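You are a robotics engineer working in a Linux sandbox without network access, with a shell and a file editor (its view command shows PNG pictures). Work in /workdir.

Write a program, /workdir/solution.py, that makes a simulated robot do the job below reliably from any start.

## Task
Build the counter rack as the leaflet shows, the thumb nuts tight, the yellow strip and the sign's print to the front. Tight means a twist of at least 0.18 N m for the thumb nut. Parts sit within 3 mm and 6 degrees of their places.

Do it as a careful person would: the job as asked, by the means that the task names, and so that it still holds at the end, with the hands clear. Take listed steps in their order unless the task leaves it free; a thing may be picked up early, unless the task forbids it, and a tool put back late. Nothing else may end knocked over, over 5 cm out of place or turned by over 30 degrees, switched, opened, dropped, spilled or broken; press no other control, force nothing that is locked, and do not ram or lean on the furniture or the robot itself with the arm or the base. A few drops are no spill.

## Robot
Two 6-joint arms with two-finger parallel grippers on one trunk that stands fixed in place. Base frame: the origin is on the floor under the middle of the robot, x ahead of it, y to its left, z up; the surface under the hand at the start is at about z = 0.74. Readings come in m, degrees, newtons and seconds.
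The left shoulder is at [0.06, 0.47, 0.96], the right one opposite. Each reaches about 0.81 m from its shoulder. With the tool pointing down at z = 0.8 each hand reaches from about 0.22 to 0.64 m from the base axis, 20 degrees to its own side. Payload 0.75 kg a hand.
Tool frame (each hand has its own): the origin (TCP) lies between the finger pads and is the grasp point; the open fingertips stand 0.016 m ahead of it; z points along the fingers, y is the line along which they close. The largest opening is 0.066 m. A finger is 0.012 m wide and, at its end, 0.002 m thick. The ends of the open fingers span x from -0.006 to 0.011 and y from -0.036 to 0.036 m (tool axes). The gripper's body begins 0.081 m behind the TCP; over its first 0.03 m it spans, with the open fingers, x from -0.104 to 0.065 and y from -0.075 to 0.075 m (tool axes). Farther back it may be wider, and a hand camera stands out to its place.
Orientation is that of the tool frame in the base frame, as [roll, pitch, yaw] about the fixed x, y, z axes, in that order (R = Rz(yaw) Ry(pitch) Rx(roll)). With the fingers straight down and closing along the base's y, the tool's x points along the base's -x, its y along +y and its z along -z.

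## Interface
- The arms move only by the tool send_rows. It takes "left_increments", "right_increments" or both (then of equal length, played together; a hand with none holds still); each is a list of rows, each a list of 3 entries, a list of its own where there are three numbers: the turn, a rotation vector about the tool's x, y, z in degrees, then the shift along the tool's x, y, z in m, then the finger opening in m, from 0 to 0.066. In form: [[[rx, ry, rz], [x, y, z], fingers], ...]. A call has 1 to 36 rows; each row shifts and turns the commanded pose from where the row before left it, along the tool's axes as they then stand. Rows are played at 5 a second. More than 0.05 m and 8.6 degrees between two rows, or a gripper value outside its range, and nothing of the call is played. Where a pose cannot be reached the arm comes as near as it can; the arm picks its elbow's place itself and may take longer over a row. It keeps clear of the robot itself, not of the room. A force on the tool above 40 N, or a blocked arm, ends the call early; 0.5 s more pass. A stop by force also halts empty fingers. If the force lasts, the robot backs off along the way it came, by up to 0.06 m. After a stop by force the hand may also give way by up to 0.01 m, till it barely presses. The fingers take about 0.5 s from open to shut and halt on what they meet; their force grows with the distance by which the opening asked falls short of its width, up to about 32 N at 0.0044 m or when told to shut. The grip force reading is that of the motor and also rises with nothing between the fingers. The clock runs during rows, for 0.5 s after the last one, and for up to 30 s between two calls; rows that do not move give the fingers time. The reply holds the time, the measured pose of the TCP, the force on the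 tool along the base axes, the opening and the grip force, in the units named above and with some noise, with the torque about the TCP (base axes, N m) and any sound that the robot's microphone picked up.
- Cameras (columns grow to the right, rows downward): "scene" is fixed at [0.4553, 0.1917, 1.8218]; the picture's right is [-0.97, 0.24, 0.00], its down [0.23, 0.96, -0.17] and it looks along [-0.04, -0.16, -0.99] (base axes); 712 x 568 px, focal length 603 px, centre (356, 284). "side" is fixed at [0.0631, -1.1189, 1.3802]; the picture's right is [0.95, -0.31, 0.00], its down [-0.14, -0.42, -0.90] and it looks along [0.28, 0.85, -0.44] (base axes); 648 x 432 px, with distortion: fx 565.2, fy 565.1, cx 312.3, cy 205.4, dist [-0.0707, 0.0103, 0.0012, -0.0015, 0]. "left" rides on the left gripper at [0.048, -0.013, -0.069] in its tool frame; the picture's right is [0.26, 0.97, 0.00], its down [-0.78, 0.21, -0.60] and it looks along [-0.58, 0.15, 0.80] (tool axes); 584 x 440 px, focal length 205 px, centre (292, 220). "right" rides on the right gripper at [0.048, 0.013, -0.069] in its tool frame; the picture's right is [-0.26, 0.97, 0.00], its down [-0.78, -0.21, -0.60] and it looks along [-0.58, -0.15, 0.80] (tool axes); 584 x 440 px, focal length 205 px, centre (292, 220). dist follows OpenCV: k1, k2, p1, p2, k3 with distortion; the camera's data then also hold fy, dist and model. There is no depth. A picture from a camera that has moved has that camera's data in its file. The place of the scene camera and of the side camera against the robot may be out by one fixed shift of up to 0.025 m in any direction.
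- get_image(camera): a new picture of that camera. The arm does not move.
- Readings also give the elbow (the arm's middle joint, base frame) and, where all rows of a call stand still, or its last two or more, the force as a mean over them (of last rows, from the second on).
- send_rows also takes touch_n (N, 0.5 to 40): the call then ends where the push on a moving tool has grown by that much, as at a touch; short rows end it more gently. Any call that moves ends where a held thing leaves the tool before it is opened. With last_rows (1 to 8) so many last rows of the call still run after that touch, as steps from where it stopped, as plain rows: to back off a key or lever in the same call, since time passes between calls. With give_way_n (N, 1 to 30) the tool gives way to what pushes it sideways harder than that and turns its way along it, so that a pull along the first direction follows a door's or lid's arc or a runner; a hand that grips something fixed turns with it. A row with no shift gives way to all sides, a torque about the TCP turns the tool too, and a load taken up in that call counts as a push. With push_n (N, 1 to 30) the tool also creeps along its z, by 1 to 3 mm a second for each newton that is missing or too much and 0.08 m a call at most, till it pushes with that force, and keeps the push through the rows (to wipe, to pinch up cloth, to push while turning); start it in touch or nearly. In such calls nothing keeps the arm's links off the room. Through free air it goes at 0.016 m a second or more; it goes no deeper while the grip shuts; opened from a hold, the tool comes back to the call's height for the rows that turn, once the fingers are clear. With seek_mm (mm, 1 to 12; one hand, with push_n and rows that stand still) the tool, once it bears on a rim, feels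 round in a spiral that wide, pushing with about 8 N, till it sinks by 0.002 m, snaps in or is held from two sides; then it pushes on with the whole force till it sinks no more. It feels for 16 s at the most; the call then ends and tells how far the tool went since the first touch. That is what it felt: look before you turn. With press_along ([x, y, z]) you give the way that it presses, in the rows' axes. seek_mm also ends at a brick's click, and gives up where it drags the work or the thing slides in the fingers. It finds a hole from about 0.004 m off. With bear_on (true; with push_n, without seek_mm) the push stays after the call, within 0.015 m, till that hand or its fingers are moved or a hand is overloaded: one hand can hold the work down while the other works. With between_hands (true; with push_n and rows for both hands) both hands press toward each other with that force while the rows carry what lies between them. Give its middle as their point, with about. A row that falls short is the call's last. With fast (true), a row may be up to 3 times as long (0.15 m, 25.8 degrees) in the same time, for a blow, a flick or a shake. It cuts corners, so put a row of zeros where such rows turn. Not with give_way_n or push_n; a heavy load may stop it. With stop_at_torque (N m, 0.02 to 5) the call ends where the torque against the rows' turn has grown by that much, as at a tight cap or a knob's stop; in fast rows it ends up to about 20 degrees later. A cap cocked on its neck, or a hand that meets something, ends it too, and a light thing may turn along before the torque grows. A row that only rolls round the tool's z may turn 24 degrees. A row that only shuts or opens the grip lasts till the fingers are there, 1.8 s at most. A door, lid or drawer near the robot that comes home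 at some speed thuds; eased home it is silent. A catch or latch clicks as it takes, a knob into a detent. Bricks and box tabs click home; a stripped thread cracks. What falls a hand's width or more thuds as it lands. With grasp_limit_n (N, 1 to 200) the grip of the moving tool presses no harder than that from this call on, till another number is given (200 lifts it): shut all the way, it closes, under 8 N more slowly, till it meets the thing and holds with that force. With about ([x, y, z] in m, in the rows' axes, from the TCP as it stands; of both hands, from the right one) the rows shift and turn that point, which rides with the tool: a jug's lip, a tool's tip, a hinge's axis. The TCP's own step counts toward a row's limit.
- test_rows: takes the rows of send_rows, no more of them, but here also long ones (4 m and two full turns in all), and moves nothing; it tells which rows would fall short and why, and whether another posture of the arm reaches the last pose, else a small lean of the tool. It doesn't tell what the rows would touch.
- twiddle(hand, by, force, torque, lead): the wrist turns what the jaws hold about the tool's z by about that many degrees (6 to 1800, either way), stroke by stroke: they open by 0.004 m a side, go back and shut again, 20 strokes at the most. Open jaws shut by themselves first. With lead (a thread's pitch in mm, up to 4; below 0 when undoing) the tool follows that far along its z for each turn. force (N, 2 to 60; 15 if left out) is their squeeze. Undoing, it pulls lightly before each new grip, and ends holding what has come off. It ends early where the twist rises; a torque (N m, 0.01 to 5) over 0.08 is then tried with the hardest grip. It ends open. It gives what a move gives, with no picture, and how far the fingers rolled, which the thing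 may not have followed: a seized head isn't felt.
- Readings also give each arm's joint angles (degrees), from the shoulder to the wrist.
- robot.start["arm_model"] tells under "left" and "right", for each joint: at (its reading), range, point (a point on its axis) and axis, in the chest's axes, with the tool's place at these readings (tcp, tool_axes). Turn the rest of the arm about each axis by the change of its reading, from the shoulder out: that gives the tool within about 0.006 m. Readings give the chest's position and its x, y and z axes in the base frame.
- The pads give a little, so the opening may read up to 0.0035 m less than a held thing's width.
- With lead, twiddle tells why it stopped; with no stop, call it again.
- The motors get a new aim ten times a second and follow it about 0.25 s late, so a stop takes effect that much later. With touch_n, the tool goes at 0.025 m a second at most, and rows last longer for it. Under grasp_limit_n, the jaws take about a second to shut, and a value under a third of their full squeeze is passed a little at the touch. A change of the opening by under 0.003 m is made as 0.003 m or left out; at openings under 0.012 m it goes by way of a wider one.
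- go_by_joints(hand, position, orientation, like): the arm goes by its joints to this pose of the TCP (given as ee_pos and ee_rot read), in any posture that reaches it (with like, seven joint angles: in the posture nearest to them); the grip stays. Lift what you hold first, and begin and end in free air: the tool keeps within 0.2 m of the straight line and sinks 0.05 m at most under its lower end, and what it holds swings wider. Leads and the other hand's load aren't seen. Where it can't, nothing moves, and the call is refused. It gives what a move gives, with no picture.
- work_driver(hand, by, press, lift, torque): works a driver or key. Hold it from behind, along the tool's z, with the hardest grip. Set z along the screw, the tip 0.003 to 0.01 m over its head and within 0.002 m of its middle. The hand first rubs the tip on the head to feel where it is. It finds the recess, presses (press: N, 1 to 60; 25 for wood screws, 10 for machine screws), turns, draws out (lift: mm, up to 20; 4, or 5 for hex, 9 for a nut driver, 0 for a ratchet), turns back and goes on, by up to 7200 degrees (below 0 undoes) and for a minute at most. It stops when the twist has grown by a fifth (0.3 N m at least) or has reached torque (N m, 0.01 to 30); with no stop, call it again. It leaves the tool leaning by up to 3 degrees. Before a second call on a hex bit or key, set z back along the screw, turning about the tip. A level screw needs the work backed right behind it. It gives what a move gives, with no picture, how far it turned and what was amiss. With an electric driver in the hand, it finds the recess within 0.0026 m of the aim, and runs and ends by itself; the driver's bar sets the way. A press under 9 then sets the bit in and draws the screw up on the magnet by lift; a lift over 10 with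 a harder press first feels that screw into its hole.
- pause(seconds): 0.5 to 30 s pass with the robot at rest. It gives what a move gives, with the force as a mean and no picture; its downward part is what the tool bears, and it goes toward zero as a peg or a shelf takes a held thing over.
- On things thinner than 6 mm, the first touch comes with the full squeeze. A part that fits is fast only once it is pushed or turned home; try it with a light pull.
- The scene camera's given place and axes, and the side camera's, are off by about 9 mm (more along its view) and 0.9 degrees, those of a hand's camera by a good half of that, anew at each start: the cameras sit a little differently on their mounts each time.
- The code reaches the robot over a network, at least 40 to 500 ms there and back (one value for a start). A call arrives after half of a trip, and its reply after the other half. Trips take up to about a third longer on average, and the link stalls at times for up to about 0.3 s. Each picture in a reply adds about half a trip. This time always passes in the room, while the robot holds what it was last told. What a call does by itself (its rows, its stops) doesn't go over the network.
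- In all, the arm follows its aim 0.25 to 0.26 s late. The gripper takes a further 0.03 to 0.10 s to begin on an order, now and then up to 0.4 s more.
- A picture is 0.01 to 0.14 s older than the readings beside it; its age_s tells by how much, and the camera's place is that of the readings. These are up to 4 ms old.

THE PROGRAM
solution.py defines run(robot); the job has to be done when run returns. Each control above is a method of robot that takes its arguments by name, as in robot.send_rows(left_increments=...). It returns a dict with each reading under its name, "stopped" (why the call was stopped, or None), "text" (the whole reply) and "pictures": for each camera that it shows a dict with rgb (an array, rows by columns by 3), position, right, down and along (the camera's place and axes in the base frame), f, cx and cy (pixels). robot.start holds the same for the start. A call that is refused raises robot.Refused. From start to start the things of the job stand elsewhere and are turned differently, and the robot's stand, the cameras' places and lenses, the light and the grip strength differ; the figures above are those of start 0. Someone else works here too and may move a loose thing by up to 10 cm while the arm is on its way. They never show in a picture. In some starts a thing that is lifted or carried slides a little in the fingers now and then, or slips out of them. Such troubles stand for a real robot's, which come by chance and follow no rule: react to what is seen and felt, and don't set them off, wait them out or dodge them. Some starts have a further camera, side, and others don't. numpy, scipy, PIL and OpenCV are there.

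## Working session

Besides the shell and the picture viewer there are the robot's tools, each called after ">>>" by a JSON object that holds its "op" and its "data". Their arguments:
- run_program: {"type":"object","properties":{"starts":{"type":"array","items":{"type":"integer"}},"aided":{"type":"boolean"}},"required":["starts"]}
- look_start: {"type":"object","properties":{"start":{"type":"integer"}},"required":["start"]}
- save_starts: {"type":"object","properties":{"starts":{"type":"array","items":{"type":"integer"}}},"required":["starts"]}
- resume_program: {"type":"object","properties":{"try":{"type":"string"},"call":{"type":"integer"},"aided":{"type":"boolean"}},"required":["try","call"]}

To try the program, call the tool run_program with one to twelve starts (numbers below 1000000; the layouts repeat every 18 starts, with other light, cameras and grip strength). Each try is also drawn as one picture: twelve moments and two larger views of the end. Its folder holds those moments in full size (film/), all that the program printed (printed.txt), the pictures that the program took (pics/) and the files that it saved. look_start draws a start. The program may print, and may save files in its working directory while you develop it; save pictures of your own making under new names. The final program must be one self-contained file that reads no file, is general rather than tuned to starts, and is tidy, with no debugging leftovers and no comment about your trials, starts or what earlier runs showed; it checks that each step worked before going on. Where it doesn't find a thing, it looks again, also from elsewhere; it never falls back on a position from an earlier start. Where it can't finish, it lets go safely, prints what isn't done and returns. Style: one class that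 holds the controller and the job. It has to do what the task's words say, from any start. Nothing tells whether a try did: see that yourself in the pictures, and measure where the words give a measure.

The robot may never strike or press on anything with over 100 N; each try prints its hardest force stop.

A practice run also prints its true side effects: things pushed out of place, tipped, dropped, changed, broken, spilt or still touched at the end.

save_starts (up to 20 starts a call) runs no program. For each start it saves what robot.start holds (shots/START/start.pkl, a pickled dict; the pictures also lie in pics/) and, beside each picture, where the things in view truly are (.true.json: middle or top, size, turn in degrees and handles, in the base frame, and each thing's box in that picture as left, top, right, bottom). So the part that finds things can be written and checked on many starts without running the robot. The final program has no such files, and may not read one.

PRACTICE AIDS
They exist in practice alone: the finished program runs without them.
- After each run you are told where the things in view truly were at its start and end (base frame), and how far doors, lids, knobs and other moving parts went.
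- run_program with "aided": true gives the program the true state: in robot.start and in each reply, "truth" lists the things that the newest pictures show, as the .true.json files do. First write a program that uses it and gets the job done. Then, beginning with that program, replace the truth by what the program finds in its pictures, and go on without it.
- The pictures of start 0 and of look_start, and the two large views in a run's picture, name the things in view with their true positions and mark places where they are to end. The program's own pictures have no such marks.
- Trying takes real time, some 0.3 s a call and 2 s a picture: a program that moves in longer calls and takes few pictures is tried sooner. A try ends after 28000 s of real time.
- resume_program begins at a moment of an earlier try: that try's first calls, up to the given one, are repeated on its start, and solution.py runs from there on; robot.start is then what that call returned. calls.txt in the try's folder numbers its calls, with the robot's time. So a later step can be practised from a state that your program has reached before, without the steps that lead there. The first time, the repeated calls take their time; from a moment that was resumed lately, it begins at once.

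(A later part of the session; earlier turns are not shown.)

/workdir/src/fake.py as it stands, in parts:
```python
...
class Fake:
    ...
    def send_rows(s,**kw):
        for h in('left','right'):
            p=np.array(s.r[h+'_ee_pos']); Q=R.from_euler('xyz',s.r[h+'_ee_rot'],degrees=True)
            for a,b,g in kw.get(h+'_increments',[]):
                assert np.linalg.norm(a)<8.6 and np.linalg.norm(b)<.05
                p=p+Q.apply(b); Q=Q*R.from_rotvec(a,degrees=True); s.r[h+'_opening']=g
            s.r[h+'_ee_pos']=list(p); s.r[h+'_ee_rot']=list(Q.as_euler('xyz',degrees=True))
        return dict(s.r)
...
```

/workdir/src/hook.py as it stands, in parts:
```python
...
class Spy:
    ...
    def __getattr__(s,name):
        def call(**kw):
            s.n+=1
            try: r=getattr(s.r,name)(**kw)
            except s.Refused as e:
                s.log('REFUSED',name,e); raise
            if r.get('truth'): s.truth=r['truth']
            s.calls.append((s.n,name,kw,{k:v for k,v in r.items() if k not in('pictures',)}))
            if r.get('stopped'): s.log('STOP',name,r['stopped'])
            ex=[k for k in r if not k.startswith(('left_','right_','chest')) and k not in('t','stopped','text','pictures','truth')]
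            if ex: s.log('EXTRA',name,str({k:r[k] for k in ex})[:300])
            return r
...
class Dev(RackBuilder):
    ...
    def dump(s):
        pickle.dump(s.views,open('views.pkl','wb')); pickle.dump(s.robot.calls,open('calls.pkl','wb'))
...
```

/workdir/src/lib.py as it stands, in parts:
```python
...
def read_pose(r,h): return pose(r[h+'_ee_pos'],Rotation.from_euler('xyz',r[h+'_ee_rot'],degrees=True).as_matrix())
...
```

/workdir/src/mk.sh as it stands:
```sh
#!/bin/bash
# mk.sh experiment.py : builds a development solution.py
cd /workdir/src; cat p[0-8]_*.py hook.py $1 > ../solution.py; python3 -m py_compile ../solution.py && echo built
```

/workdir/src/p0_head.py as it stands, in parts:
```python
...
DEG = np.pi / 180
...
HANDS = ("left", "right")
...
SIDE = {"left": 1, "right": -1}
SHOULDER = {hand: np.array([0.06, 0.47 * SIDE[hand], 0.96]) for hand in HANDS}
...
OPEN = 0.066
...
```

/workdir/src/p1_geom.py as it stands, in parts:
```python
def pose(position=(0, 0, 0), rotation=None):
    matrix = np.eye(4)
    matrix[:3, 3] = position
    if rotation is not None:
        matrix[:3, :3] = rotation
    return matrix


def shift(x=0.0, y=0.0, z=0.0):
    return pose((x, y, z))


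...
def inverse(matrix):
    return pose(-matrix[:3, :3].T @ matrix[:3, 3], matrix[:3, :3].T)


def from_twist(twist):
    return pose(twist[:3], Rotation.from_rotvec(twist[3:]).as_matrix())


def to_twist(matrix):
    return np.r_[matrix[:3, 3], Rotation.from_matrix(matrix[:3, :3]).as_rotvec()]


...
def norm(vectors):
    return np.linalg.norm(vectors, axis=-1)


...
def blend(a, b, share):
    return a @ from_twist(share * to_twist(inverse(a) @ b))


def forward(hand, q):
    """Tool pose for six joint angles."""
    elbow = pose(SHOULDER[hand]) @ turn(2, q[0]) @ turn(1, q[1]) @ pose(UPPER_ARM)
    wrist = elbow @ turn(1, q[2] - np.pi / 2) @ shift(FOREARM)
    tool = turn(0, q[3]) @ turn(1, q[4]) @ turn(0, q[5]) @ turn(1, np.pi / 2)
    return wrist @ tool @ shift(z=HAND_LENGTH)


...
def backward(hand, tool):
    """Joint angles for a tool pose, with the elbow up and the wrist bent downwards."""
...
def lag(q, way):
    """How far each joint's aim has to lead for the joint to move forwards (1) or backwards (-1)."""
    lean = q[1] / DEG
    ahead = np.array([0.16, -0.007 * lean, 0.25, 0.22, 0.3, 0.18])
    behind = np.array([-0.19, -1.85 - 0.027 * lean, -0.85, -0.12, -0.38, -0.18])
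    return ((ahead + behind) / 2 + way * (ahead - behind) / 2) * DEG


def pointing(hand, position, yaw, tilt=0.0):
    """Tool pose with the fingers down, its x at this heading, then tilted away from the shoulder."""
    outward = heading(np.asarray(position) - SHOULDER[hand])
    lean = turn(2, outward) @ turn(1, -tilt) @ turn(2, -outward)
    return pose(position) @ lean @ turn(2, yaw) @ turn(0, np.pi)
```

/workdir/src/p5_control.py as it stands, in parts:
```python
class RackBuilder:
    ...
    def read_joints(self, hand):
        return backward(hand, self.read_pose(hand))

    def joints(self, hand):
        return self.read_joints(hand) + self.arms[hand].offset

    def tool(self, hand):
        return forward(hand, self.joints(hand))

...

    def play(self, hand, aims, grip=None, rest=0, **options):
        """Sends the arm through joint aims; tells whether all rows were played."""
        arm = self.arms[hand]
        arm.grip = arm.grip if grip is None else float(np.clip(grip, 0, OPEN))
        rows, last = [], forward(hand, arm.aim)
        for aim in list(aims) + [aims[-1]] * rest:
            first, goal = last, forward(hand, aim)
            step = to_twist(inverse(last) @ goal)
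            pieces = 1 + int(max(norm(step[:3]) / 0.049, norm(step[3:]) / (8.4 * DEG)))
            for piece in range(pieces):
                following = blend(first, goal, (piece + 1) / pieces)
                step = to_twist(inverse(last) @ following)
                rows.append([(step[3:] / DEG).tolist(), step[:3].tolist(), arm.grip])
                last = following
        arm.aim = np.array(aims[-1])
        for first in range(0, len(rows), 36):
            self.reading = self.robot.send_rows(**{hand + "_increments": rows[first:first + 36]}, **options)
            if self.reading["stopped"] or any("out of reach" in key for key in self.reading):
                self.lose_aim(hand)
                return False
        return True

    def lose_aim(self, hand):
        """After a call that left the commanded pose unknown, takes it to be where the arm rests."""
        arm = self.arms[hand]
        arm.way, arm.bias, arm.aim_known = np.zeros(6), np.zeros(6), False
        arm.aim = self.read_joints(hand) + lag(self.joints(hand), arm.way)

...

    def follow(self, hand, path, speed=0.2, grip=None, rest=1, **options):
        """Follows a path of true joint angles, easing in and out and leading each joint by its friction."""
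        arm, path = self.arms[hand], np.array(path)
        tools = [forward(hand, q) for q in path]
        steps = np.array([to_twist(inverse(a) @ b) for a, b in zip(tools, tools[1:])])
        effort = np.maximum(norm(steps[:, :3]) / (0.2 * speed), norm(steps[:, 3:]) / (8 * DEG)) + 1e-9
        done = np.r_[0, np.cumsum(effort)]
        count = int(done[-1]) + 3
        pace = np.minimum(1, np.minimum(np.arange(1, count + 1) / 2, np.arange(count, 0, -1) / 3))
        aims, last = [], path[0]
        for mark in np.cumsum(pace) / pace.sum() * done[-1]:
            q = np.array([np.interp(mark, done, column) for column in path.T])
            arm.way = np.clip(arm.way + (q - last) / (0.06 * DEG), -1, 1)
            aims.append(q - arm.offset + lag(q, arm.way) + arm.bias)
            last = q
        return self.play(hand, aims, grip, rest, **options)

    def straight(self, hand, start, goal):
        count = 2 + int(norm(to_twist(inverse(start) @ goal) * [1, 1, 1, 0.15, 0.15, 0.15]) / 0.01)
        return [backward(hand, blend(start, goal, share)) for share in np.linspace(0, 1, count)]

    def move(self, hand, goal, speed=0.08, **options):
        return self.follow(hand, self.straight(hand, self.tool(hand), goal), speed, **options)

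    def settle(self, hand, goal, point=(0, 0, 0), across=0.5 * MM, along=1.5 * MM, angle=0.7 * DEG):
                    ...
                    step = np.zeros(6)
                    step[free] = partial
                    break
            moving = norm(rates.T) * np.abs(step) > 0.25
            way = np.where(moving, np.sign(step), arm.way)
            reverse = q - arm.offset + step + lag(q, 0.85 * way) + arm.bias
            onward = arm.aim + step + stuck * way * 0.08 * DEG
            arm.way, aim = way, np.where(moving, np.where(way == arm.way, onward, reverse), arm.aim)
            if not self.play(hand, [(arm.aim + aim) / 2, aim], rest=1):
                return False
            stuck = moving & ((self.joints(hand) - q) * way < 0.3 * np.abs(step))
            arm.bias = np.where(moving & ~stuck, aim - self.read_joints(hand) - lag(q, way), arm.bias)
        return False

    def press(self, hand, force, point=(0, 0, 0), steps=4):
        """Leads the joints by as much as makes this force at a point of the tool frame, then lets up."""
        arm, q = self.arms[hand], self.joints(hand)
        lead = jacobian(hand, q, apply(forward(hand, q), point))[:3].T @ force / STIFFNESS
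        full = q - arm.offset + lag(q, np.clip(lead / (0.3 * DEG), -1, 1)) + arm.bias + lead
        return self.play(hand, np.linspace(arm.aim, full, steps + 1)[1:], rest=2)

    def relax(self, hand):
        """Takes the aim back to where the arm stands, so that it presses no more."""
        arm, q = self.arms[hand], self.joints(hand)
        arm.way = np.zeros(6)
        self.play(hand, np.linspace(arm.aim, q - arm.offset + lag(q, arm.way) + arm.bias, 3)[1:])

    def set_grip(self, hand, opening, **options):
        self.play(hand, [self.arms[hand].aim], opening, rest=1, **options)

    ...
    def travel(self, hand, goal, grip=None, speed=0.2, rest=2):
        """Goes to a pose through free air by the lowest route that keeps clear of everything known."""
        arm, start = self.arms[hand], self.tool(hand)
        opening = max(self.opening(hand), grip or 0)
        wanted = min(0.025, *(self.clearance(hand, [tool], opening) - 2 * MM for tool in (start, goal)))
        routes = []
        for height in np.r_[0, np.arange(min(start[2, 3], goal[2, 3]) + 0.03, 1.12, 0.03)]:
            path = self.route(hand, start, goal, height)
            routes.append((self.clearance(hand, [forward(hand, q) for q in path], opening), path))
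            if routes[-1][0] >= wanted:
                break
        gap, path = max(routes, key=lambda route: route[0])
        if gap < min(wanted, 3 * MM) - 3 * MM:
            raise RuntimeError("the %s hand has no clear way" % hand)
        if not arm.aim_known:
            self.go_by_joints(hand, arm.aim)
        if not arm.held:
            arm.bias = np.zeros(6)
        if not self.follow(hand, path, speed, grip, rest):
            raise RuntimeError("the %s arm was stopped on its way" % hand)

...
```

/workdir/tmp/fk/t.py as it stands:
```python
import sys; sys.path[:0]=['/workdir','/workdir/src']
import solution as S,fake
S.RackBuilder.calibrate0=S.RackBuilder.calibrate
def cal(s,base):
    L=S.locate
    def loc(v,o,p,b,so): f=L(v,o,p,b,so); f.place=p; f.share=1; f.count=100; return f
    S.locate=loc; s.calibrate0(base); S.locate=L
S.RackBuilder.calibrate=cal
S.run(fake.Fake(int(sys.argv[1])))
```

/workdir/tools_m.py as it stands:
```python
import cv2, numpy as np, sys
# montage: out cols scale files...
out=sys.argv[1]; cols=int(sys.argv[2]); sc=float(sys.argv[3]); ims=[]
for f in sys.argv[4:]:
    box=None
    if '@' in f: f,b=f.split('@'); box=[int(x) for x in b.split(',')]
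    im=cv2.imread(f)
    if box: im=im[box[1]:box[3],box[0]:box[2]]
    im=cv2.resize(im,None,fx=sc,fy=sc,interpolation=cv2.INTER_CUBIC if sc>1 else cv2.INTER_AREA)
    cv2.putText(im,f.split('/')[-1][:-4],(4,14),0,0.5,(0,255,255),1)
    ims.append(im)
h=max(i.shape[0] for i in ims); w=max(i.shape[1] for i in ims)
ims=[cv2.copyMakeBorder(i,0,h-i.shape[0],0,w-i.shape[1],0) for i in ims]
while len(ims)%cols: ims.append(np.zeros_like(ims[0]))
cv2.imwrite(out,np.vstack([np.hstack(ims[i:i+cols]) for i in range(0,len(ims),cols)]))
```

```bash
cd /workdir/runs; for s in 16 2 10; do cut -c1-230 007_start$s/log.txt; done; python3 ../tools_m.py ../tmp/a.png 3 1 $(ls 007_start16/pics/*left.png | tail -3)
```

```text
[2] EXTRA send_rows {"left joints allow a turn about the tool's z of": [130.0, -220.0]}
[4] EXTRA send_rows {"right joints allow a turn about the tool's z of": [210.0, -130.0]}
[5] EXTRA get_image {'taken': ''}
[6] EXTRA send_rows {"left joints allow a turn about the tool's z of": [170.0, -170.0]}
[7] EXTRA get_image {'taken': ''}
[8] EXTRA send_rows {"left joints allow a turn about the tool's z of": [240.0, -100.0]}
[9] EXTRA get_image {'taken': ''}
[10] EXTRA send_rows {"left joints allow a turn about the tool's z of": [310.0, -30.0]}
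[11] EXTRA get_image {'taken': ''}
[12] EXTRA send_rows {"left joints allow a turn about the tool's z of": [80.0, -260.0]}
[13] EXTRA get_image {'taken': ''}
[14] EXTRA send_rows {"left joints allow a turn about the tool's z of": [130.0, -210.0]}
[15] EXTRA send_rows {"right joints allow a turn about the tool's z of": [170.0, -170.0]}
[16] EXTRA get_image {'taken': ''}
[17] EXTRA send_rows {"right joints allow a turn about the tool's z of": [100.0, -240.0]}
[18] EXTRA get_image {'taken': ''}
[19] EXTRA send_rows {"right joints allow a turn about the tool's z of": [30.0, -310.0]}
[20] EXTRA get_image {'taken': ''}
[21] EXTRA send_rows {"right joints allow a turn about the tool's z of": [260.0, -80.0]}
[22] EXTRA get_image {'taken': ''}
[23] EXTRA send_rows {"right joints allow a turn about the tool's z of": [210.0, -130.0]}
[23] CHECKPOINT cal
[24] EXTRA send_rows {"left joints allow a turn about the tool's z of": [170.0, -170.0]}
[25] EXTRA get_image {'taken': ''}
[26] EXTRA send_rows {"left joints allow a turn about the tool's z of": [250.0, -90.0]}
[27] EXTRA get_image {'taken': ''}
[28] EXTRA send_rows {"left joints allow a turn about the tool's z of": [320.0, -20.0]}
[29] EXTRA get_image {'taken': ''}
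[30] EXTRA send_rows {"left joints allow a turn about the tool's z of": [90.0, -250.0]}
[31] EXTRA get_image {'taken': ''}
[32] EXTRA send_rows {"left joints allow a turn about the tool's z of": [30.0, -310.0]}
[33] EXTRA get_image {'taken': ''}
[34] EXTRA send_rows {"left joints allow a turn about the tool's z of": [130.0, -210.0]}
[35] EXTRA get_image {'taken': ''}
[36] EXTRA send_rows {"left joints allow a turn about the tool's z of": [230.0, -110.0]}
[37] EXTRA get_image {'taken': ''}
[38] EXTRA send_rows {"left joints allow a turn about the tool's z of": [170.0, -170.0]}
[39] EXTRA get_image {'taken': ''}
[40] EXTRA send_rows {"left joints allow a turn about the tool's z of": [170.0, -170.0]}
[41] EXTRA get_image {'taken': ''}
[42] EXTRA send_rows {"left joints allow a turn about the tool's z of": [260.0, -80.0]}
[43] EXTRA get_image {'taken': ''}
[44] EXTRA send_rows {"left joints allow a turn about the tool's z of": [80.0, -260.0]}
[45] EXTRA get_image {'taken': ''}
[46] EXTRA send_rows {"left joints allow a turn about the tool's z of": [320.0, -20.0]}
[47] EXTRA send_rows {"left joints allow a turn about the tool's z of": [320.0, -20.0]}
[48] EXTRA get_image {'taken': ''}
[49] EXTRA send_rows {"left joints allow a turn about the tool's z of": [130.0, -220.0]}
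[50] EXTRA send_rows {"right joints allow a turn about the tool's z of": [170.0, -170.0]}
[51] EXTRA get_image {'taken': ''}
[52] EXTRA send_rows {"right joints allow a turn about the tool's z of": [260.0, -80.0]}
[53] EXTRA get_image {'taken': ''}
[54] EXTRA send_rows {"right joints allow a turn about the tool's z of": [80.0, -260.0]}
[55] EXTRA get_image {'taken': ''}
[56] EXTRA send_rows {"right joints allow a turn about the tool's z of": [320.0, -20.0]}
[57] EXTRA get_image {'taken': ''}
[58] EXTRA send_rows {"right joints allow a turn about the tool's z of": [170.0, -170.0]}
[59] EXTRA get_image {'taken': ''}
[60] EXTRA send_rows {"right joints allow a turn about the tool's z of": [170.0, -170.0]}
[61] EXTRA get_image {'taken': ''}
[62] EXTRA send_rows {"right joints allow a turn about the tool's z of": [110.0, -240.0]}
[63] EXTRA get_image {'taken': ''}
[64] EXTRA send_rows {"right joints allow a turn about the tool's z of": [170.0, -170.0]}
[65] EXTRA get_image {'taken': ''}
[66] EXTRA send_rows {"right joints allow a turn about the tool's z of": [110.0, -240.0]}
[67] EXTRA get_image {'taken': ''}
[68] EXTRA send_rows {"right joints allow a turn about the tool's z of": [210.0, -130.0]}
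[69] EXTRA send_rows {"left joints allow a turn about the tool's z of": [130.0, -220.0]}
[69] settle left True 0 [0.2 0.  1. ] -> [0.2 0.  1. ] [-0.3 -0.5 -0.4]
[70] EXTRA get_image {'taken': ''}
[71] EXTRA send_rows {"left joints allow a turn about the tool's z of": [130.0, -220.0]}
[72] EXTRA send_rows {"left joints allow a turn about the tool's z of": [130.0, -220.0]}
[73] EXTRA send_rows {"left joints allow a turn about the tool's z of": [130.0, -220.0]}
[74] EXTRA send_rows {"left joints allow a turn about the tool's z of": [130.0, -220.0]}
[75] EXTRA send_rows {"left joints allow a turn about the tool's z of": [130.0, -220.0]}
[76] EXTRA send_rows {"left joints allow a turn about the tool's z of": [130.0, -220.0]}
[77] EXTRA send_rows {"left joints allow a turn about the tool's z of": [130.0, -220.0]}
[78] EXTRA send_rows {"left joints allow a turn about the tool's z of": [130.0, -220.0]}
[79] EXTRA send_rows {"left joints allow a turn about the tool's z of": [130.0, -220.0]}
[79] settle left False 8 [-0.3 -0.5  1.1] -> [ 0.6  0.3 -0.9] [-0.2 -0.2 -0.1]
[79] at socket left tcp [0.4403 0.124  0.7734] F [-2.7, 4.4, 8.1] T [0.04, -0.08, 0.1] open 0.0446 0.1 lag [-0.3  0.1 -0.7  0.1 -0.2 -0.2]
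[80] EXTRA send_rows {"left joints allow a turn about the tool's z of": [130.0, -220.0]}
[80] gripped left tcp [0.4404 0.1237 0.7734] F [-1.46, 2.88, 7.25] T [0.01, 0.65, -0.02] open 0.0274 32.4 lag [-0.2  0.1 -0.7 -0.  -0.1 -0.2]
[81] EXTRA get_image {'taken': ''}
[82] EXTRA send_rows {"left joints allow a turn about the tool's z of": [140.0, -210.0]}
[82] dragged left tcp [0.3257 0.1058 0.774 ] F [13.9, -10.1, -6.9] T [0.08, 0.42, 0.08] open 0.0277 32.5 lag [-1.  -2.  -0.3 -0.3  0.5  0. ]
[83] EXTRA send_rows {"left joints allow a turn about the tool's z of": [140.0, -210.0]}
[83] settle left True 1 [5.  3.8 0.6] -> [0.3 1.5 0.7] [-0.2 -0.4  0.4]
[83] settled left tcp [0.321  0.1034 0.7741] F [13.0, -9.4, -7.1] T [0.16, 0.43, 0.09] open 0.0274 32.7 lag [-1.  -1.9 -0.4 -0.6  0.4  0.5]
[84] EXTRA send_rows {"left joints allow a turn about the tool's z of": [140.0, -210.0]}
[85] EXTRA send_rows {"left joints allow a turn about the tool's z of": [140.0, -210.0]}
[86] EXTRA send_rows {"left joints allow a turn about the tool's z of": [140.0, -210.0]}
[87] EXTRA send_rows {"left joints allow a turn about the tool's z of": [170.0, -170.0]}
[88] EXTRA get_image {'taken': ''}
[89] EXTRA send_rows {"left joints allow a turn about the tool's z of": [130.0, -210.0]}
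[89] CHECKPOINT drag
[2] EXTRA send_rows {"left joints allow a turn about the tool's z of": [130.0, -210.0]}
[4] EXTRA send_rows {"right joints allow a turn about the tool's z of": [210.0, -130.0]}
[5] EXTRA get_image {'taken': ''}
[6] EXTRA send_rows {"left joints allow a turn about the tool's z of": [170.0, -170.0]}
[7] EXTRA get_image {'taken': ''}
[8] EXTRA send_rows {"left joints allow a turn about the tool's z of": [240.0, -100.0]}
[9] EXTRA get_image {'taken': ''}
[10] EXTRA send_rows {"left joints allow a turn about the tool's z of": [310.0, -30.0]}
[11] EXTRA get_image {'taken': ''}
[12] EXTRA send_rows {"left joints allow a turn about the tool's z of": [80.0, -260.0]}
[13] EXTRA get_image {'taken': ''}
[14] EXTRA send_rows {"left joints allow a turn about the tool's z of": [130.0, -210.0]}
[15] EXTRA send_rows {"right joints allow a turn about the tool's z of": [170.0, -170.0]}
[16] EXTRA get_image {'taken': ''}
[17] EXTRA send_rows {"right joints allow a turn about the tool's z of": [110.0, -240.0]}
[18] EXTRA get_image {'taken': ''}
[19] EXTRA send_rows {"right joints allow a turn about the tool's z of": [40.0, -310.0]}
[20] EXTRA get_image {'taken': ''}
[21] EXTRA send_rows {"right joints allow a turn about the tool's z of": [260.0, -80.0]}
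[22] EXTRA get_image {'taken': ''}
[23] EXTRA send_rows {"right joints allow a turn about the tool's z of": [220.0, -120.0]}
[23] CHECKPOINT cal
[24] EXTRA send_rows {"left joints allow a turn about the tool's z of": [170.0, -170.0]}
[25] EXTRA get_image {'taken': ''}
[26] EXTRA send_rows {"left joints allow a turn about the tool's z of": [250.0, -90.0]}
[27] EXTRA get_image {'taken': ''}
[28] EXTRA send_rows {"left joints allow a turn about the tool's z of": [320.0, -20.0]}
[29] EXTRA get_image {'taken': ''}
[30] EXTRA send_rows {"left joints allow a turn about the tool's z of": [100.0, -250.0]}
[31] EXTRA get_image {'taken': ''}
[32] EXTRA send_rows {"left joints allow a turn about the tool's z of": [40.0, -310.0]}
[33] EXTRA get_image {'taken': ''}
[34] EXTRA send_rows {"left joints allow a turn about the tool's z of": [140.0, -210.0]}
[35] EXTRA get_image {'taken': ''}
[36] EXTRA send_rows {"left joints allow a turn about the tool's z of": [230.0, -110.0]}
[37] EXTRA get_image {'taken': ''}
[38] EXTRA send_rows {"left joints allow a turn about the tool's z of": [170.0, -170.0]}
[39] EXTRA get_image {'taken': ''}
[40] EXTRA send_rows {"left joints allow a turn about the tool's z of": [170.0, -170.0]}
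[41] EXTRA get_image {'taken': ''}
[42] EXTRA send_rows {"left joints allow a turn about the tool's z of": [260.0, -80.0]}
[43] EXTRA get_image {'taken': ''}
[44] EXTRA send_rows {"left joints allow a turn about the tool's z of": [90.0, -260.0]}
[45] EXTRA get_image {'taken': ''}
[46] EXTRA send_rows {"left joints allow a turn about the tool's z of": [320.0, -20.0]}
[47] EXTRA get_image {'taken': ''}
[48] EXTRA send_rows {"left joints allow a turn about the tool's z of": [130.0, -210.0]}
[49] EXTRA send_rows {"right joints allow a turn about the tool's z of": [170.0, -170.0]}
[50] EXTRA get_image {'taken': ''}
[51] EXTRA send_rows {"right joints allow a turn about the tool's z of": [260.0, -80.0]}
[52] EXTRA get_image {'taken': ''}
[53] EXTRA send_rows {"right joints allow a turn about the tool's z of": [90.0, -260.0]}
[54] EXTRA get_image {'taken': ''}
[55] EXTRA send_rows {"right joints allow a turn about the tool's z of": [330.0, -20.0]}
[56] EXTRA get_image {'taken': ''}
[57] EXTRA send_rows {"right joints allow a turn about the tool's z of": [180.0, -170.0]}
[58] EXTRA get_image {'taken': ''}
[59] EXTRA send_rows {"right joints allow a turn about the tool's z of": [180.0, -170.0]}
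[60] EXTRA get_image {'taken': ''}
[61] EXTRA send_rows {"right joints allow a turn about the tool's z of": [110.0, -230.0]}
[62] EXTRA get_image {'taken': ''}
[63] EXTRA send_rows {"right joints allow a turn about the tool's z of": [180.0, -170.0]}
[64] EXTRA get_image {'taken': ''}
[65] EXTRA send_rows {"right joints allow a turn about the tool's z of": [110.0, -230.0]}
[66] EXTRA get_image {'taken': ''}
[67] EXTRA send_rows {"right joints allow a turn about the tool's z of": [220.0, -120.0]}
[68] EXTRA send_rows {"left joints allow a turn about the tool's z of": [130.0, -210.0]}
[69] EXTRA send_rows {"left joints allow a turn about the tool's z of": [130.0, -210.0]}
[70] EXTRA send_rows {"left joints allow a turn about the tool's z of": [130.0, -210.0]}
[71] EXTRA send_rows {"left joints allow a turn about the tool's z of": [130.0, -210.0]}
[72] EXTRA send_rows {"left joints allow a turn about the tool's z of": [130.0, -210.0]}
[73] EXTRA send_rows {"left joints allow a turn about the tool's z of": [130.0, -210.0]}
[74] EXTRA send_rows {"left joints allow a turn about the tool's z of": [130.0, -210.0]}
[75] EXTRA send_rows {"left joints allow a turn about the tool's z of": [130.0, -210.0]}
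[76] EXTRA send_rows {"left joints allow a turn about the tool's z of": [130.0, -210.0]}
[76] settle left False 8 [-0.9  1.8 -1.2] -> [-2.  -0.7 -1.4] [0.3 0.7 0.1]
[77] EXTRA get_image {'taken': ''}
[78] EXTRA send_rows {"left joints allow a turn about the tool's z of": [130.0, -210.0]}
[79] EXTRA send_rows {"left joints allow a turn about the tool's z of": [130.0, -210.0]}
[80] EXTRA send_rows {"left joints allow a turn about the tool's z of": [130.0, -210.0]}
[81] EXTRA send_rows {"left joints allow a turn about the tool's z of": [130.0, -210.0]}
[82] EXTRA send_rows {"left joints allow a turn about the tool's z of": [130.0, -210.0]}
[83] EXTRA send_rows {"left joints allow a turn about the tool's z of": [130.0, -210.0]}
[84] EXTRA send_rows {"left joints allow a turn about the tool's z of": [130.0, -210.0]}
[85] EXTRA send_rows {"left joints allow a turn about the tool's z of": [130.0, -210.0]}
[86] EXTRA send_rows {"left joints allow a turn about the tool's z of": [130.0, -210.0]}
[86] settle left False 8 [-0.3  1.4 -2.7] -> [0.4 0.2 2. ] [-0.1 -0.2  0. ]
[86] at socket left tcp [0.4157 0.113  0.7759] F [9.6, -10.6, -5.5] T [-0.03, -0.08, -0.07] open 0.0449 0.1 lag [ 0.2 -2.1 -0.9 -0.1  0.5 -0.1]
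[87] EXTRA send_rows {"left joints allow a turn about the tool's z of": [130.0, -210.0]}
[87] gripped left tcp [0.4158 0.1133 0.776 ] F [8.26, -9.19, -2.87] T [0.07, -0.21, -0.09] open 0.0275 28.6 lag [ 0.2 -2.1 -0.9 -0.1  0.5 -0.2]
[88] EXTRA get_image {'taken': ''}
[89] EXTRA send_rows {"left joints allow a turn about the tool's z of": [80.0, -270.0]}
[89] dragged left tcp [0.4618 0.1116 0.7733] F [-19.8, 16.3, 2.4] T [-0.46, -0.5, 0.07] open 0.0275 27.7 lag [ 0.2 -0.3 -1.5  0.3 -0.   0.2]
[90] EXTRA send_rows {"left joints allow a turn about the tool's z of": [80.0, -270.0]}
[90] settle left True 1 [-1.8 -1.1 -2.7] -> [ 0.2 -0.7 -2.2] [ 0.1  0.6 -0.5]
[90] settled left tcp [0.4638 0.112  0.7737] F [-1.0, -1.0, -10.1] T [-0.02, 0.21, -0.06] open 0.0275 27.8 lag [ 0.1 -2.9 -1.   0.2 -0.2 -0.5]
[91] EXTRA send_rows {"left joints allow a turn about the tool's z of": [70.0, -270.0]}
[92] EXTRA send_rows {"left joints allow a turn about the tool's z of": [70.0, -270.0]}
[93] EXTRA send_rows {"left joints allow a turn about the tool's z of": [70.0, -270.0]}
[94] EXTRA send_rows {"left joints allow a turn about the tool's z of": [170.0, -170.0]}
[95] EXTRA get_image {'taken': ''}
[96] EXTRA send_rows {"left joints allow a turn about the tool's z of": [130.0, -210.0]}
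[96] CHECKPOINT drag
[2] EXTRA send_rows {"left joints allow a turn about the tool's z of": [130.0, -210.0]}
[4] EXTRA send_rows {"right joints allow a turn about the tool's z of": [220.0, -130.0]}
[5] EXTRA get_image {'taken': ''}
[6] EXTRA send_rows {"left joints allow a turn about the tool's z of": [170.0, -170.0]}
[7] EXTRA get_image {'taken': ''}
[8] EXTRA send_rows {"left joints allow a turn about the tool's z of": [240.0, -100.0]}
[9] EXTRA get_image {'taken': ''}
[10] EXTRA send_rows {"left joints allow a turn about the tool's z of": [310.0, -30.0]}
[11] EXTRA get_image {'taken': ''}
[12] EXTRA send_rows {"left joints allow a turn about the tool's z of": [80.0, -260.0]}
[13] EXTRA get_image {'taken': ''}
[14] EXTRA send_rows {"left joints allow a turn about the tool's z of": [130.0, -210.0]}
[15] EXTRA send_rows {"right joints allow a turn about the tool's z of": [170.0, -170.0]}
[16] EXTRA get_image {'taken': ''}
[17] EXTRA send_rows {"right joints allow a turn about the tool's z of": [100.0, -240.0]}
[18] EXTRA get_image {'taken': ''}
[19] EXTRA send_rows {"right joints allow a turn about the tool's z of": [30.0, -310.0]}
[20] EXTRA get_image {'taken': ''}
[21] EXTRA send_rows {"right joints allow a turn about the tool's z of": [260.0, -80.0]}
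[22] EXTRA get_image {'taken': ''}
[23] EXTRA send_rows {"right joints allow a turn about the tool's z of": [210.0, -130.0]}
[23] CHECKPOINT cal
[24] EXTRA send_rows {"left joints allow a turn about the tool's z of": [170.0, -170.0]}
[25] EXTRA get_image {'taken': ''}
[26] EXTRA send_rows {"left joints allow a turn about the tool's z of": [250.0, -90.0]}
[27] EXTRA get_image {'taken': ''}
[28] EXTRA send_rows {"left joints allow a turn about the tool's z of": [320.0, -20.0]}
[29] EXTRA get_image {'taken': ''}
[30] EXTRA send_rows {"left joints allow a turn about the tool's z of": [90.0, -250.0]}
[31] EXTRA get_image {'taken': ''}
[32] EXTRA send_rows {"left joints allow a turn about the tool's z of": [30.0, -310.0]}
[33] EXTRA get_image {'taken': ''}
[34] EXTRA send_rows {"left joints allow a turn about the tool's z of": [130.0, -210.0]}
[35] EXTRA get_image {'taken': ''}
[36] EXTRA send_rows {"left joints allow a turn about the tool's z of": [230.0, -110.0]}
[37] EXTRA get_image {'taken': ''}
[38] EXTRA send_rows {"left joints allow a turn about the tool's z of": [170.0, -170.0]}
[39] EXTRA get_image {'taken': ''}
[40] EXTRA send_rows {"left joints allow a turn about the tool's z of": [170.0, -170.0]}
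[41] EXTRA get_image {'taken': ''}
[42] EXTRA send_rows {"left joints allow a turn about the tool's z of": [260.0, -80.0]}
[43] EXTRA get_image {'taken': ''}
[44] EXTRA send_rows {"left joints allow a turn about the tool's z of": [80.0, -260.0]}
[45] EXTRA get_image {'taken': ''}
[46] EXTRA send_rows {"left joints allow a turn about the tool's z of": [320.0, -20.0]}
[47] EXTRA get_image {'taken': ''}
[48] EXTRA send_rows {"left joints allow a turn about the tool's z of": [130.0, -210.0]}
[49] EXTRA send_rows {"right joints allow a turn about the tool's z of": [170.0, -170.0]}
[50] EXTRA get_image {'taken': ''}
[51] EXTRA send_rows {"right joints allow a turn about the tool's z of": [260.0, -80.0]}
[52] EXTRA get_image {'taken': ''}
[53] EXTRA send_rows {"right joints allow a turn about the tool's z of": [80.0, -260.0]}
[54] EXTRA get_image {'taken': ''}
[55] EXTRA send_rows {"right joints allow a turn about the tool's z of": [320.0, -20.0]}
[56] EXTRA get_image {'taken': ''}
[57] EXTRA send_rows {"right joints allow a turn about the tool's z of": [170.0, -180.0]}
[58] EXTRA get_image {'taken': ''}
[59] EXTRA send_rows {"right joints allow a turn about the tool's z of": [170.0, -170.0]}
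[60] EXTRA get_image {'taken': ''}
[61] EXTRA send_rows {"right joints allow a turn about the tool's z of": [100.0, -240.0]}
[62] EXTRA get_image {'taken': ''}
[63] EXTRA send_rows {"right joints allow a turn about the tool's z of": [170.0, -170.0]}
[64] EXTRA get_image {'taken': ''}
[65] EXTRA send_rows {"right joints allow a turn about the tool's z of": [100.0, -240.0]}
[66] EXTRA get_image {'taken': ''}
[67] EXTRA send_rows {"right joints allow a turn about the tool's z of": [210.0, -130.0]}
[68] EXTRA send_rows {"left joints allow a turn about the tool's z of": [120.0, -230.0]}
[69] EXTRA send_rows {"left joints allow a turn about the tool's z of": [120.0, -230.0]}
[70] EXTRA send_rows {"left joints allow a turn about the tool's z of": [120.0, -230.0]}
[71] EXTRA send_rows {"left joints allow a turn about the tool's z of": [120.0, -230.0]}
[72] EXTRA send_rows {"left joints allow a turn about the tool's z of": [120.0, -230.0]}
[73] EXTRA send_rows {"left joints allow a turn about the tool's z of": [120.0, -230.0]}
[74] EXTRA send_rows {"left joints allow a turn about the tool's z of": [120.0, -230.0]}
[75] EXTRA send_rows {"left joints allow a turn about the tool's z of": [120.0, -230.0]}
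[76] EXTRA send_rows {"left joints allow a turn about the tool's z of": [120.0, -230.0]}
[76] settle left False 8 [ 3.3  2.  -1. ] -> [-2.   2.2 -0.3] [ 0.5  0.5 -0.2]
[77] EXTRA get_image {'taken': ''}
[78] EXTRA send_rows {"left joints allow a turn about the tool's z of": [120.0, -230.0]}
[79] EXTRA send_rows {"left joints allow a turn about the tool's z of": [120.0, -230.0]}
[80] EXTRA send_rows {"left joints allow a turn about the tool's z of": [120.0, -230.0]}
[81] EXTRA send_rows {"left joints allow a turn about the tool's z of": [120.0, -230.0]}
[82] EXTRA send_rows {"left joints allow a turn about the tool's z of": [120.0, -230.0]}
[83] EXTRA send_rows {"left joints allow a turn about the tool's z of": [120.0, -230.0]}
[84] EXTRA send_rows {"left joints allow a turn about the tool's z of": [120.0, -230.0]}
[84] settle left True 6 [-1.2  0.6 -1.1] -> [-0.2 -0.1 -0.8] [-0.1 -0.3  0.3]
[84] at socket left tcp [0.4891 0.1825 0.7733] F [1.8, -3.1, -4.2] T [0.07, -0.01, -0.02] open 0.045 0.0 lag [-0.1 -3.  -0.2 -0.1 -0.3 -0.4]
[85] EXTRA send_rows {"left joints allow a turn about the tool's z of": [120.0, -230.0]}
[85] gripped left tcp [0.4889 0.1822 0.7736] F [1.47, -1.78, -2.65] T [-0.14, -0.05, 0.0] open 0.0275 27.8 lag [-0.1 -2.9 -0.2 -0.  -0.2 -0.5]
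[86] EXTRA get_image {'taken': ''}
[87] EXTRA send_rows {"left joints allow a turn about the tool's z of": [130.0, -210.0]}
[87] dragged left tcp [0.3764 0.1541 0.7745] F [14.8, -9.3, -1.5] T [0.18, 0.3, -0.02] open 0.0275 28.0 lag [-1.  -2.6  0.3 -0.7  0.5 -0.2]
[88] EXTRA send_rows {"left joints allow a turn about the tool's z of": [130.0, -210.0]}
[88] settle left True 1 [6.9 2.5 0.9] -> [-0.1  0.3  1.2] [-0.  -0.1  0.1]
[88] settled left tcp [0.3695 0.152  0.7748] F [7.5, -4.2, -1.3] T [-0.24, -0.24, 0.13] open 0.0275 28.0 lag [-1.  -2.5  0.1 -0.2  0.6 -0.2]
[89] EXTRA send_rows {"left joints allow a turn about the tool's z of": [130.0, -210.0]}
[90] EXTRA send_rows {"left joints allow a turn about the tool's z of": [130.0, -210.0]}
[91] EXTRA send_rows {"left joints allow a turn about the tool's z of": [130.0, -210.0]}
[92] EXTRA send_rows {"left joints allow a turn about the tool's z of": [170.0, -170.0]}
[93] EXTRA get_image {'taken': ''}
[94] EXTRA send_rows {"left joints allow a turn about the tool's z of": [130.0, -210.0]}
[94] CHECKPOINT drag
```

View /workdir/tmp/a.png

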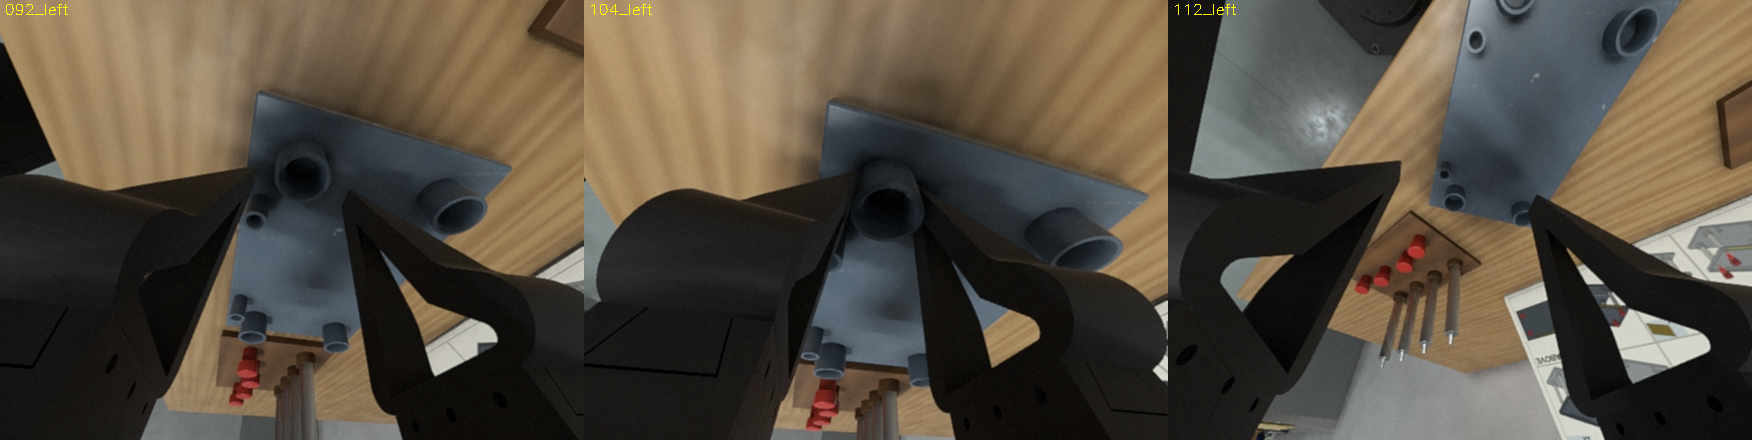

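```bash
cd /workdir/src; sed -i "s/k not in('t','stopped','text','pictures','truth')\]/k not in('t','stopped','text','pictures','truth','taken') and 'allow' not in k]/" hook.py; cat >> lib.py <<'E'
def trace(run,hand,a,b):
    C=pickle.load(open(f'/workdir/runs/{run}/calls.pkl','rb')); cmd=None; out=[]
    for n,name,kw,r in C:
        if name=='go_by_joints' and kw['hand']==hand: cmd=pose(kw['position'],Rotation.from_euler('xyz',kw['orientation'],degrees=True).as_matrix())
        if name=='send_rows' and hand+'_increments' in kw and cmd is not None:
            for w,t,g in kw[hand+'_increments']: cmd=cmd@from_twist(np.r_[t,np.array(w)*DEG])
        if name!='get_image' and a<=n<=b: out.append((n,backward(hand,cmd)/DEG,backward(hand,read_pose(r,hand))/DEG,r))
    return out
E
python3 - <<'E'
exec(open('lib.py').read())
np.set_printoptions(precision=2,floatmode='fixed',sign=' ')
for run,a,b in(('007_start2',68,86),('007_start10',68,76)):
    T=trace(run,'left',a,b); print(T[0][2])
    for p,c in zip(T,T[1:]): print(c[0],'daim',(c[1]-p[1])[:5],'dq',(c[2]-p[2])[:5],'lag',(c[1]-c[2])[:5])
E
```

```text
[-45.59  40.62  78.68   2.47  60.24  41.61]
69 daim [ 0.32  0.00 -0.32 -0.32 -0.00] dq [ 0.01  0.20 -0.83 -0.05  0.00] lag [ 0.16 -0.25 -1.06 -0.36  0.13]
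70 daim [ 0.02  0.00  0.00 -0.35  0.85] dq [ 0.00  0.00 -0.03 -0.42  0.23] lag [ 0.17 -0.25 -1.02 -0.28  0.75]
71 daim [ 0.10 -0.00  0.00  0.47  0.56] dq [ 0.19  0.03 -0.06 -0.07  1.02] lag [ 0.08 -0.28 -0.96  0.26  0.29]
72 daim [-0.50  0.11  0.00  0.30 -1.10] dq [-0.19  0.04 -0.06  0.50 -0.23] lag [-0.23 -0.20 -0.90  0.06 -0.57]
73 daim [ 0.00  0.11 -0.00 -0.59 -0.15] dq [-0.16 -0.04  0.06 -0.05 -0.37] lag [-0.07 -0.05 -0.95 -0.47 -0.35]
74 daim [ 0.34  0.20 -0.00 -0.30  0.77] dq [ 0.15  0.21 -0.12 -0.50  0.16] lag [ 0.12 -0.06 -0.84 -0.27  0.26]
75 daim [ 0.03 -0.00  0.00  0.60  0.11] dq [ 0.13  0.09 -0.10  0.47  0.17] lag [ 0.02 -0.15 -0.74 -0.15  0.19]
76 daim [-0.43  0.00 -0.00 -0.51  0.00] dq [-0.21  0.14 -0.09 -0.51  0.35] lag [-0.20 -0.30 -0.65 -0.14 -0.16]
78 daim [ 0.42  2.89  1.80  0.66 -4.84] dq [ 0.11  2.75  1.57  0.56 -5.09] lag [ 0.11 -0.16 -0.42 -0.04  0.09]
79 daim [ 0.00 -2.76  0.00 -0.31 -0.04] dq [ 0.11 -0.11  0.04 -0.08 -0.01] lag [ 0.00 -2.81 -0.46 -0.27  0.06]
80 daim [-0.29 -0.21 -0.00 -0.16 -0.16] dq [ 0.03 -0.53  0.03 -0.15 -0.08] lag [-0.31 -2.49 -0.49 -0.28 -0.02]
81 daim [-0.22  2.83  0.00  0.00 -0.04] dq [-0.29  0.53 -0.10  0.09 -0.05] lag [-0.24 -0.19 -0.40 -0.37 -0.02]
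82 daim [ 0.48 -2.71 -0.00 -0.10  0.76] dq [ 0.10 -0.33  0.17 -0.12  0.50] lag [ 0.13 -2.57 -0.57 -0.35  0.24]
83 daim [ 0.05  2.86 -0.95  0.00  0.12] dq [ 0.06  0.01 -0.02 -0.00  0.00] lag [ 0.12  0.28 -1.50 -0.35  0.35]
84 daim [ 0.00  0.40 -0.60  0.00  0.19] dq [ 0.01  0.47 -0.41 -0.01  0.08] lag [ 0.11  0.22 -1.69 -0.34  0.46]
85 daim [-0.33 -2.73 -0.00 -0.00 -0.75] dq [-0.15 -0.07 -0.87 -0.21  0.01] lag [-0.07 -2.44 -0.82 -0.13 -0.29]
86 daim [ 0.45 -0.00  0.77  0.34  0.91] dq [ 0.15 -0.35  0.84  0.31  0.09] lag [ 0.22 -2.10 -0.90 -0.10  0.53]
[-35.06  43.71  72.56   0.82  60.95  54.94]
69 daim [-0.43 -2.37  0.00  0.11  0.99] dq [-0.72 -0.29  0.03  0.52  0.33] lag [-0.34 -2.64 -0.59 -0.19  0.47]
70 daim [ 0.60  2.68 -0.00 -0.71  0.18] dq [ 0.31  0.69 -0.08 -0.52  0.41] lag [-0.05 -0.65 -0.51 -0.38  0.23]
71 daim [-0.35 -3.01  0.00  0.45 -0.76] dq [-0.03 -0.85 -0.19  0.22 -0.43] lag [-0.38 -2.80 -0.32 -0.15 -0.10]
72 daim [ 0.00  2.99 -0.00 -0.40  1.16] dq [-0.05  0.66 -0.02 -0.39  0.71] lag [-0.33 -0.47 -0.31 -0.16  0.35]
73 daim [ 0.32 -2.71 -0.00  0.62 -0.79] dq [ 0.03 -0.17  0.01  0.48 -0.26] lag [-0.04 -3.01 -0.31 -0.02 -0.17]
74 daim [ 0.02 -0.00  0.00 -0.49  0.71] dq [ 0.03 -0.20 -0.23 -0.25  0.40] lag [-0.04 -2.81 -0.08 -0.26  0.14]
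75 daim [ 0.00  0.00  0.86  0.38 -1.40] dq [ 0.07 -0.05  0.50  0.02 -1.18] lag [-0.12 -2.76  0.28  0.10 -0.09]
76 daim [-0.33  0.00 -0.00  0.05  1.25] dq [-0.05 -0.10  0.46  0.20  0.76] lag [-0.39 -2.66 -0.18 -0.05  0.40]
```

```bash
cd /workdir/src; python3 - <<'E'
s=open('p5_control.py').read()
a=s.index('    def play('); b=s.index('    def lose_aim(')
s=s[:a]+'''    def play(self, aims, rest=0, **options):
        """Sends one or both arms through lists of joint aims; tells whether all rows were played."""
        rows = {hand + "_increments": [] for hand in aims}
        for targets in zip(*(list(series) + [series[-1]] * rest for series in aims.values())):
            legs = {hand: (forward(hand, self.arms[hand].aim), forward(hand, aim)) for hand, aim in zip(aims, targets)}
            steps = np.array([to_twist(inverse(a) @ b) for a, b in legs.values()])
            pieces = 1 + int(max(norm(steps[:, :3]).max() / 0.049, norm(steps[:, 3:]).max() / (8.4 * DEG)))
            for hand, aim in zip(aims, targets):
                poses = [blend(*legs[hand], share) for share in np.linspace(0, 1, pieces + 1)]
                for a, b in zip(poses, poses[1:]):
                    step = to_twist(inverse(a) @ b)
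                    rows[hand + "_increments"].append([(step[3:] / DEG).tolist(), step[:3].tolist(),
                                                       self.arms[hand].grip])
                self.arms[hand].aim = np.array(aim)
        for first in range(0, max(map(len, rows.values())), 36):
            self.reading = self.robot.send_rows(**{key: part[first:first + 36] for key, part in rows.items()},
                                                **options)
            if self.reading["stopped"] or any("out of reach" in key for key in self.reading):
                for hand in aims:
                    self.lose_aim(hand)
                return False
        return True

'''+s[b:]
a=s.index('    def follow('); b=s.index('    def straight(')
s=s[:a]+'''    def follow(self, paths, speed=0.2, rest=1, **options):
        """Follows paths of true joint angles, easing in and out and leading each joint by its friction."""
        effort = 1e-9
        for hand, path in paths.items():
            tools = [forward(hand, q) for q in path]
            steps = np.array([to_twist(inverse(a) @ b) for a, b in zip(tools, tools[1:])])
            effort = np.maximum(effort, np.maximum(norm(steps[:, :3]) / (0.2 * speed), norm(steps[:, 3:]) / (8 * DEG)))
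        done = np.r_[0, np.cumsum(effort)]
        count = int(done[-1]) + 3
        pace = np.minimum(1, np.minimum(np.arange(1, count + 1) / 2, np.arange(count, 0, -1) / 3))
        aims = {hand: [] for hand in paths}
        for hand, path in paths.items():
            arm, last = self.arms[hand], path[0]
            for mark in np.cumsum(pace) / pace.sum() * done[-1]:
                q = np.array([np.interp(mark, done, column) for column in np.transpose(path)])
                arm.way = np.clip(arm.way + (q - last) / (0.06 * DEG), -1, 1)
                aims[hand].append(q - arm.offset + lag(q, arm.way) + arm.bias)
                last = q
        return self.play(aims, rest, **options)

'''+s[b:]
s=s.replace("self.follow(hand, self.straight(hand, self.tool(hand), goal), speed, **options)","self.follow({hand: self.straight(hand, self.tool(hand), goal)}, speed, **options)")
s=s.replace("self.play(hand, [(arm.aim + aim) / 2, aim], rest=1)","self.play({hand: [(arm.aim + aim) / 2, aim]}, rest=1)")
s=s.replace("self.play(hand, np.linspace(arm.aim, full, steps + 1)[1:], rest=2)","self.play({hand: np.linspace(arm.aim, full, steps + 1)[1:]}, rest=2)")
s=s.replace("self.play(hand, np.linspace(arm.aim, q - arm.offset + lag(q, arm.way) + arm.bias, 3)[1:])","self.play({hand: np.linspace(arm.aim, q - arm.offset + lag(q, arm.way) + arm.bias, 3)[1:]})")
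s=s.replace("        self.play(hand, [self.arms[hand].aim], opening, rest=1, **options)","        self.arms[hand].grip = float(np.clip(opening, 0, OPEN))\n        self.play({hand: [self.arms[hand].aim]}, rest=1, **options)")
s=s.replace("        if not self.follow(hand, path, speed, grip, rest):","        arm.grip = arm.grip if grip is None else grip\n        if not self.follow({hand: path}, speed, rest):")
open('p5_control.py','w').write(s)
E
cat > x2.py <<'E'
def experiment(s):
    out=[]
    def rec(tag): out.append((tag,{h:(s.arms[h].aim.copy(),s.read_joints(h)) for h in HANDS},s.reading['t']))
    for r,z in((0.55,0.93),(0.40,0.93)):
        G={h:pointing(h,SHOULDER[h]*[1,1,0]+[r*np.cos(.45),-SIDE[h]*r*np.sin(.45),z],np.pi) for h in HANDS}
        for h in HANDS: s.travel(h,shift(z=.02)@G[h])
        Q={h:backward(h,G[h]) for h in HANDS}
        def go(a,b,speed,rest=1): s.follow({h:np.linspace(Q[h]+a,Q[h]+b,5) for h in HANDS},speed,rest)
        s.follow({h:[s.joints(h),Q[h]] for h in HANDS})
        d=np.array([1,1.5,1.2,1,-1.5,1])*DEG; rng=np.random.default_rng(0)
        for name,speed,sc in(('slow',.02,1),('mid',.05,1),('fast',.12,1.5),('short',.03,.5)):
            for k in range(7):
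                e=rng.uniform(-.2,.2,6)*DEG
                go(0,-d*sc,.1,0); go(-d*sc,e,speed); rec(name)
            s.reading=s.robot.pause(seconds=2); rec(name+'wait')
        if r<.5: break
        go(0,-d,.1,0); go(-d,0,.05); rec('ramp')
        for k in range(22):
            s.play({h:[s.arms[h].aim+np.sign(d)*0.07*DEG] for h in HANDS},1); rec('ramp')
        go(0,d,.1,0); go(d,0,.05); rec('rampb')
        for k in range(22):
            s.play({h:[s.arms[h].aim-np.sign(d)*0.07*DEG] for h in HANDS},1); rec('rampb')
        for k in range(10):
            e=rng.uniform(-.3,.3,6)*DEG; aims={}
            for h in HANDS:
                mid=Q[h]+e+lag(Q[h],0); w=lag(Q[h],1)-lag(Q[h],0)
                aims[h]=[mid+(-1)**i*(w*a+b*DEG) for i,(a,b) in enumerate(zip(np.linspace(1.3,.7,8),np.linspace(.7,0,8))) for _ in range(2)]+[mid]
            s.play(aims,1); rec('degauss')
    pickle.dump(out,open('id.pkl','wb'))
E
./mk.sh x2.py; cd ../tmp/fk; python3 t.py 16
```

```text
built
Traceback (most recent call last):
  File "/workdir/solution.py", line 880, in run
    try: experiment(d)
         ~~~~~~~~~~^^^
  File "/workdir/solution.py", line 909, in experiment
    s.reading=s.robot.pause(seconds=2); rec(name+'wait')
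              ~~~~~~~~~~~~~^^^^^^^^^^^
  File "/workdir/solution.py", line 833, in call
    try: r=getattr(s.r,name)(**kw)
           ~~~~~~~^^^^^^^^^^
AttributeError: 'Fake' object has no attribute 'pause'

real 0 cpu 1 calls 20
```

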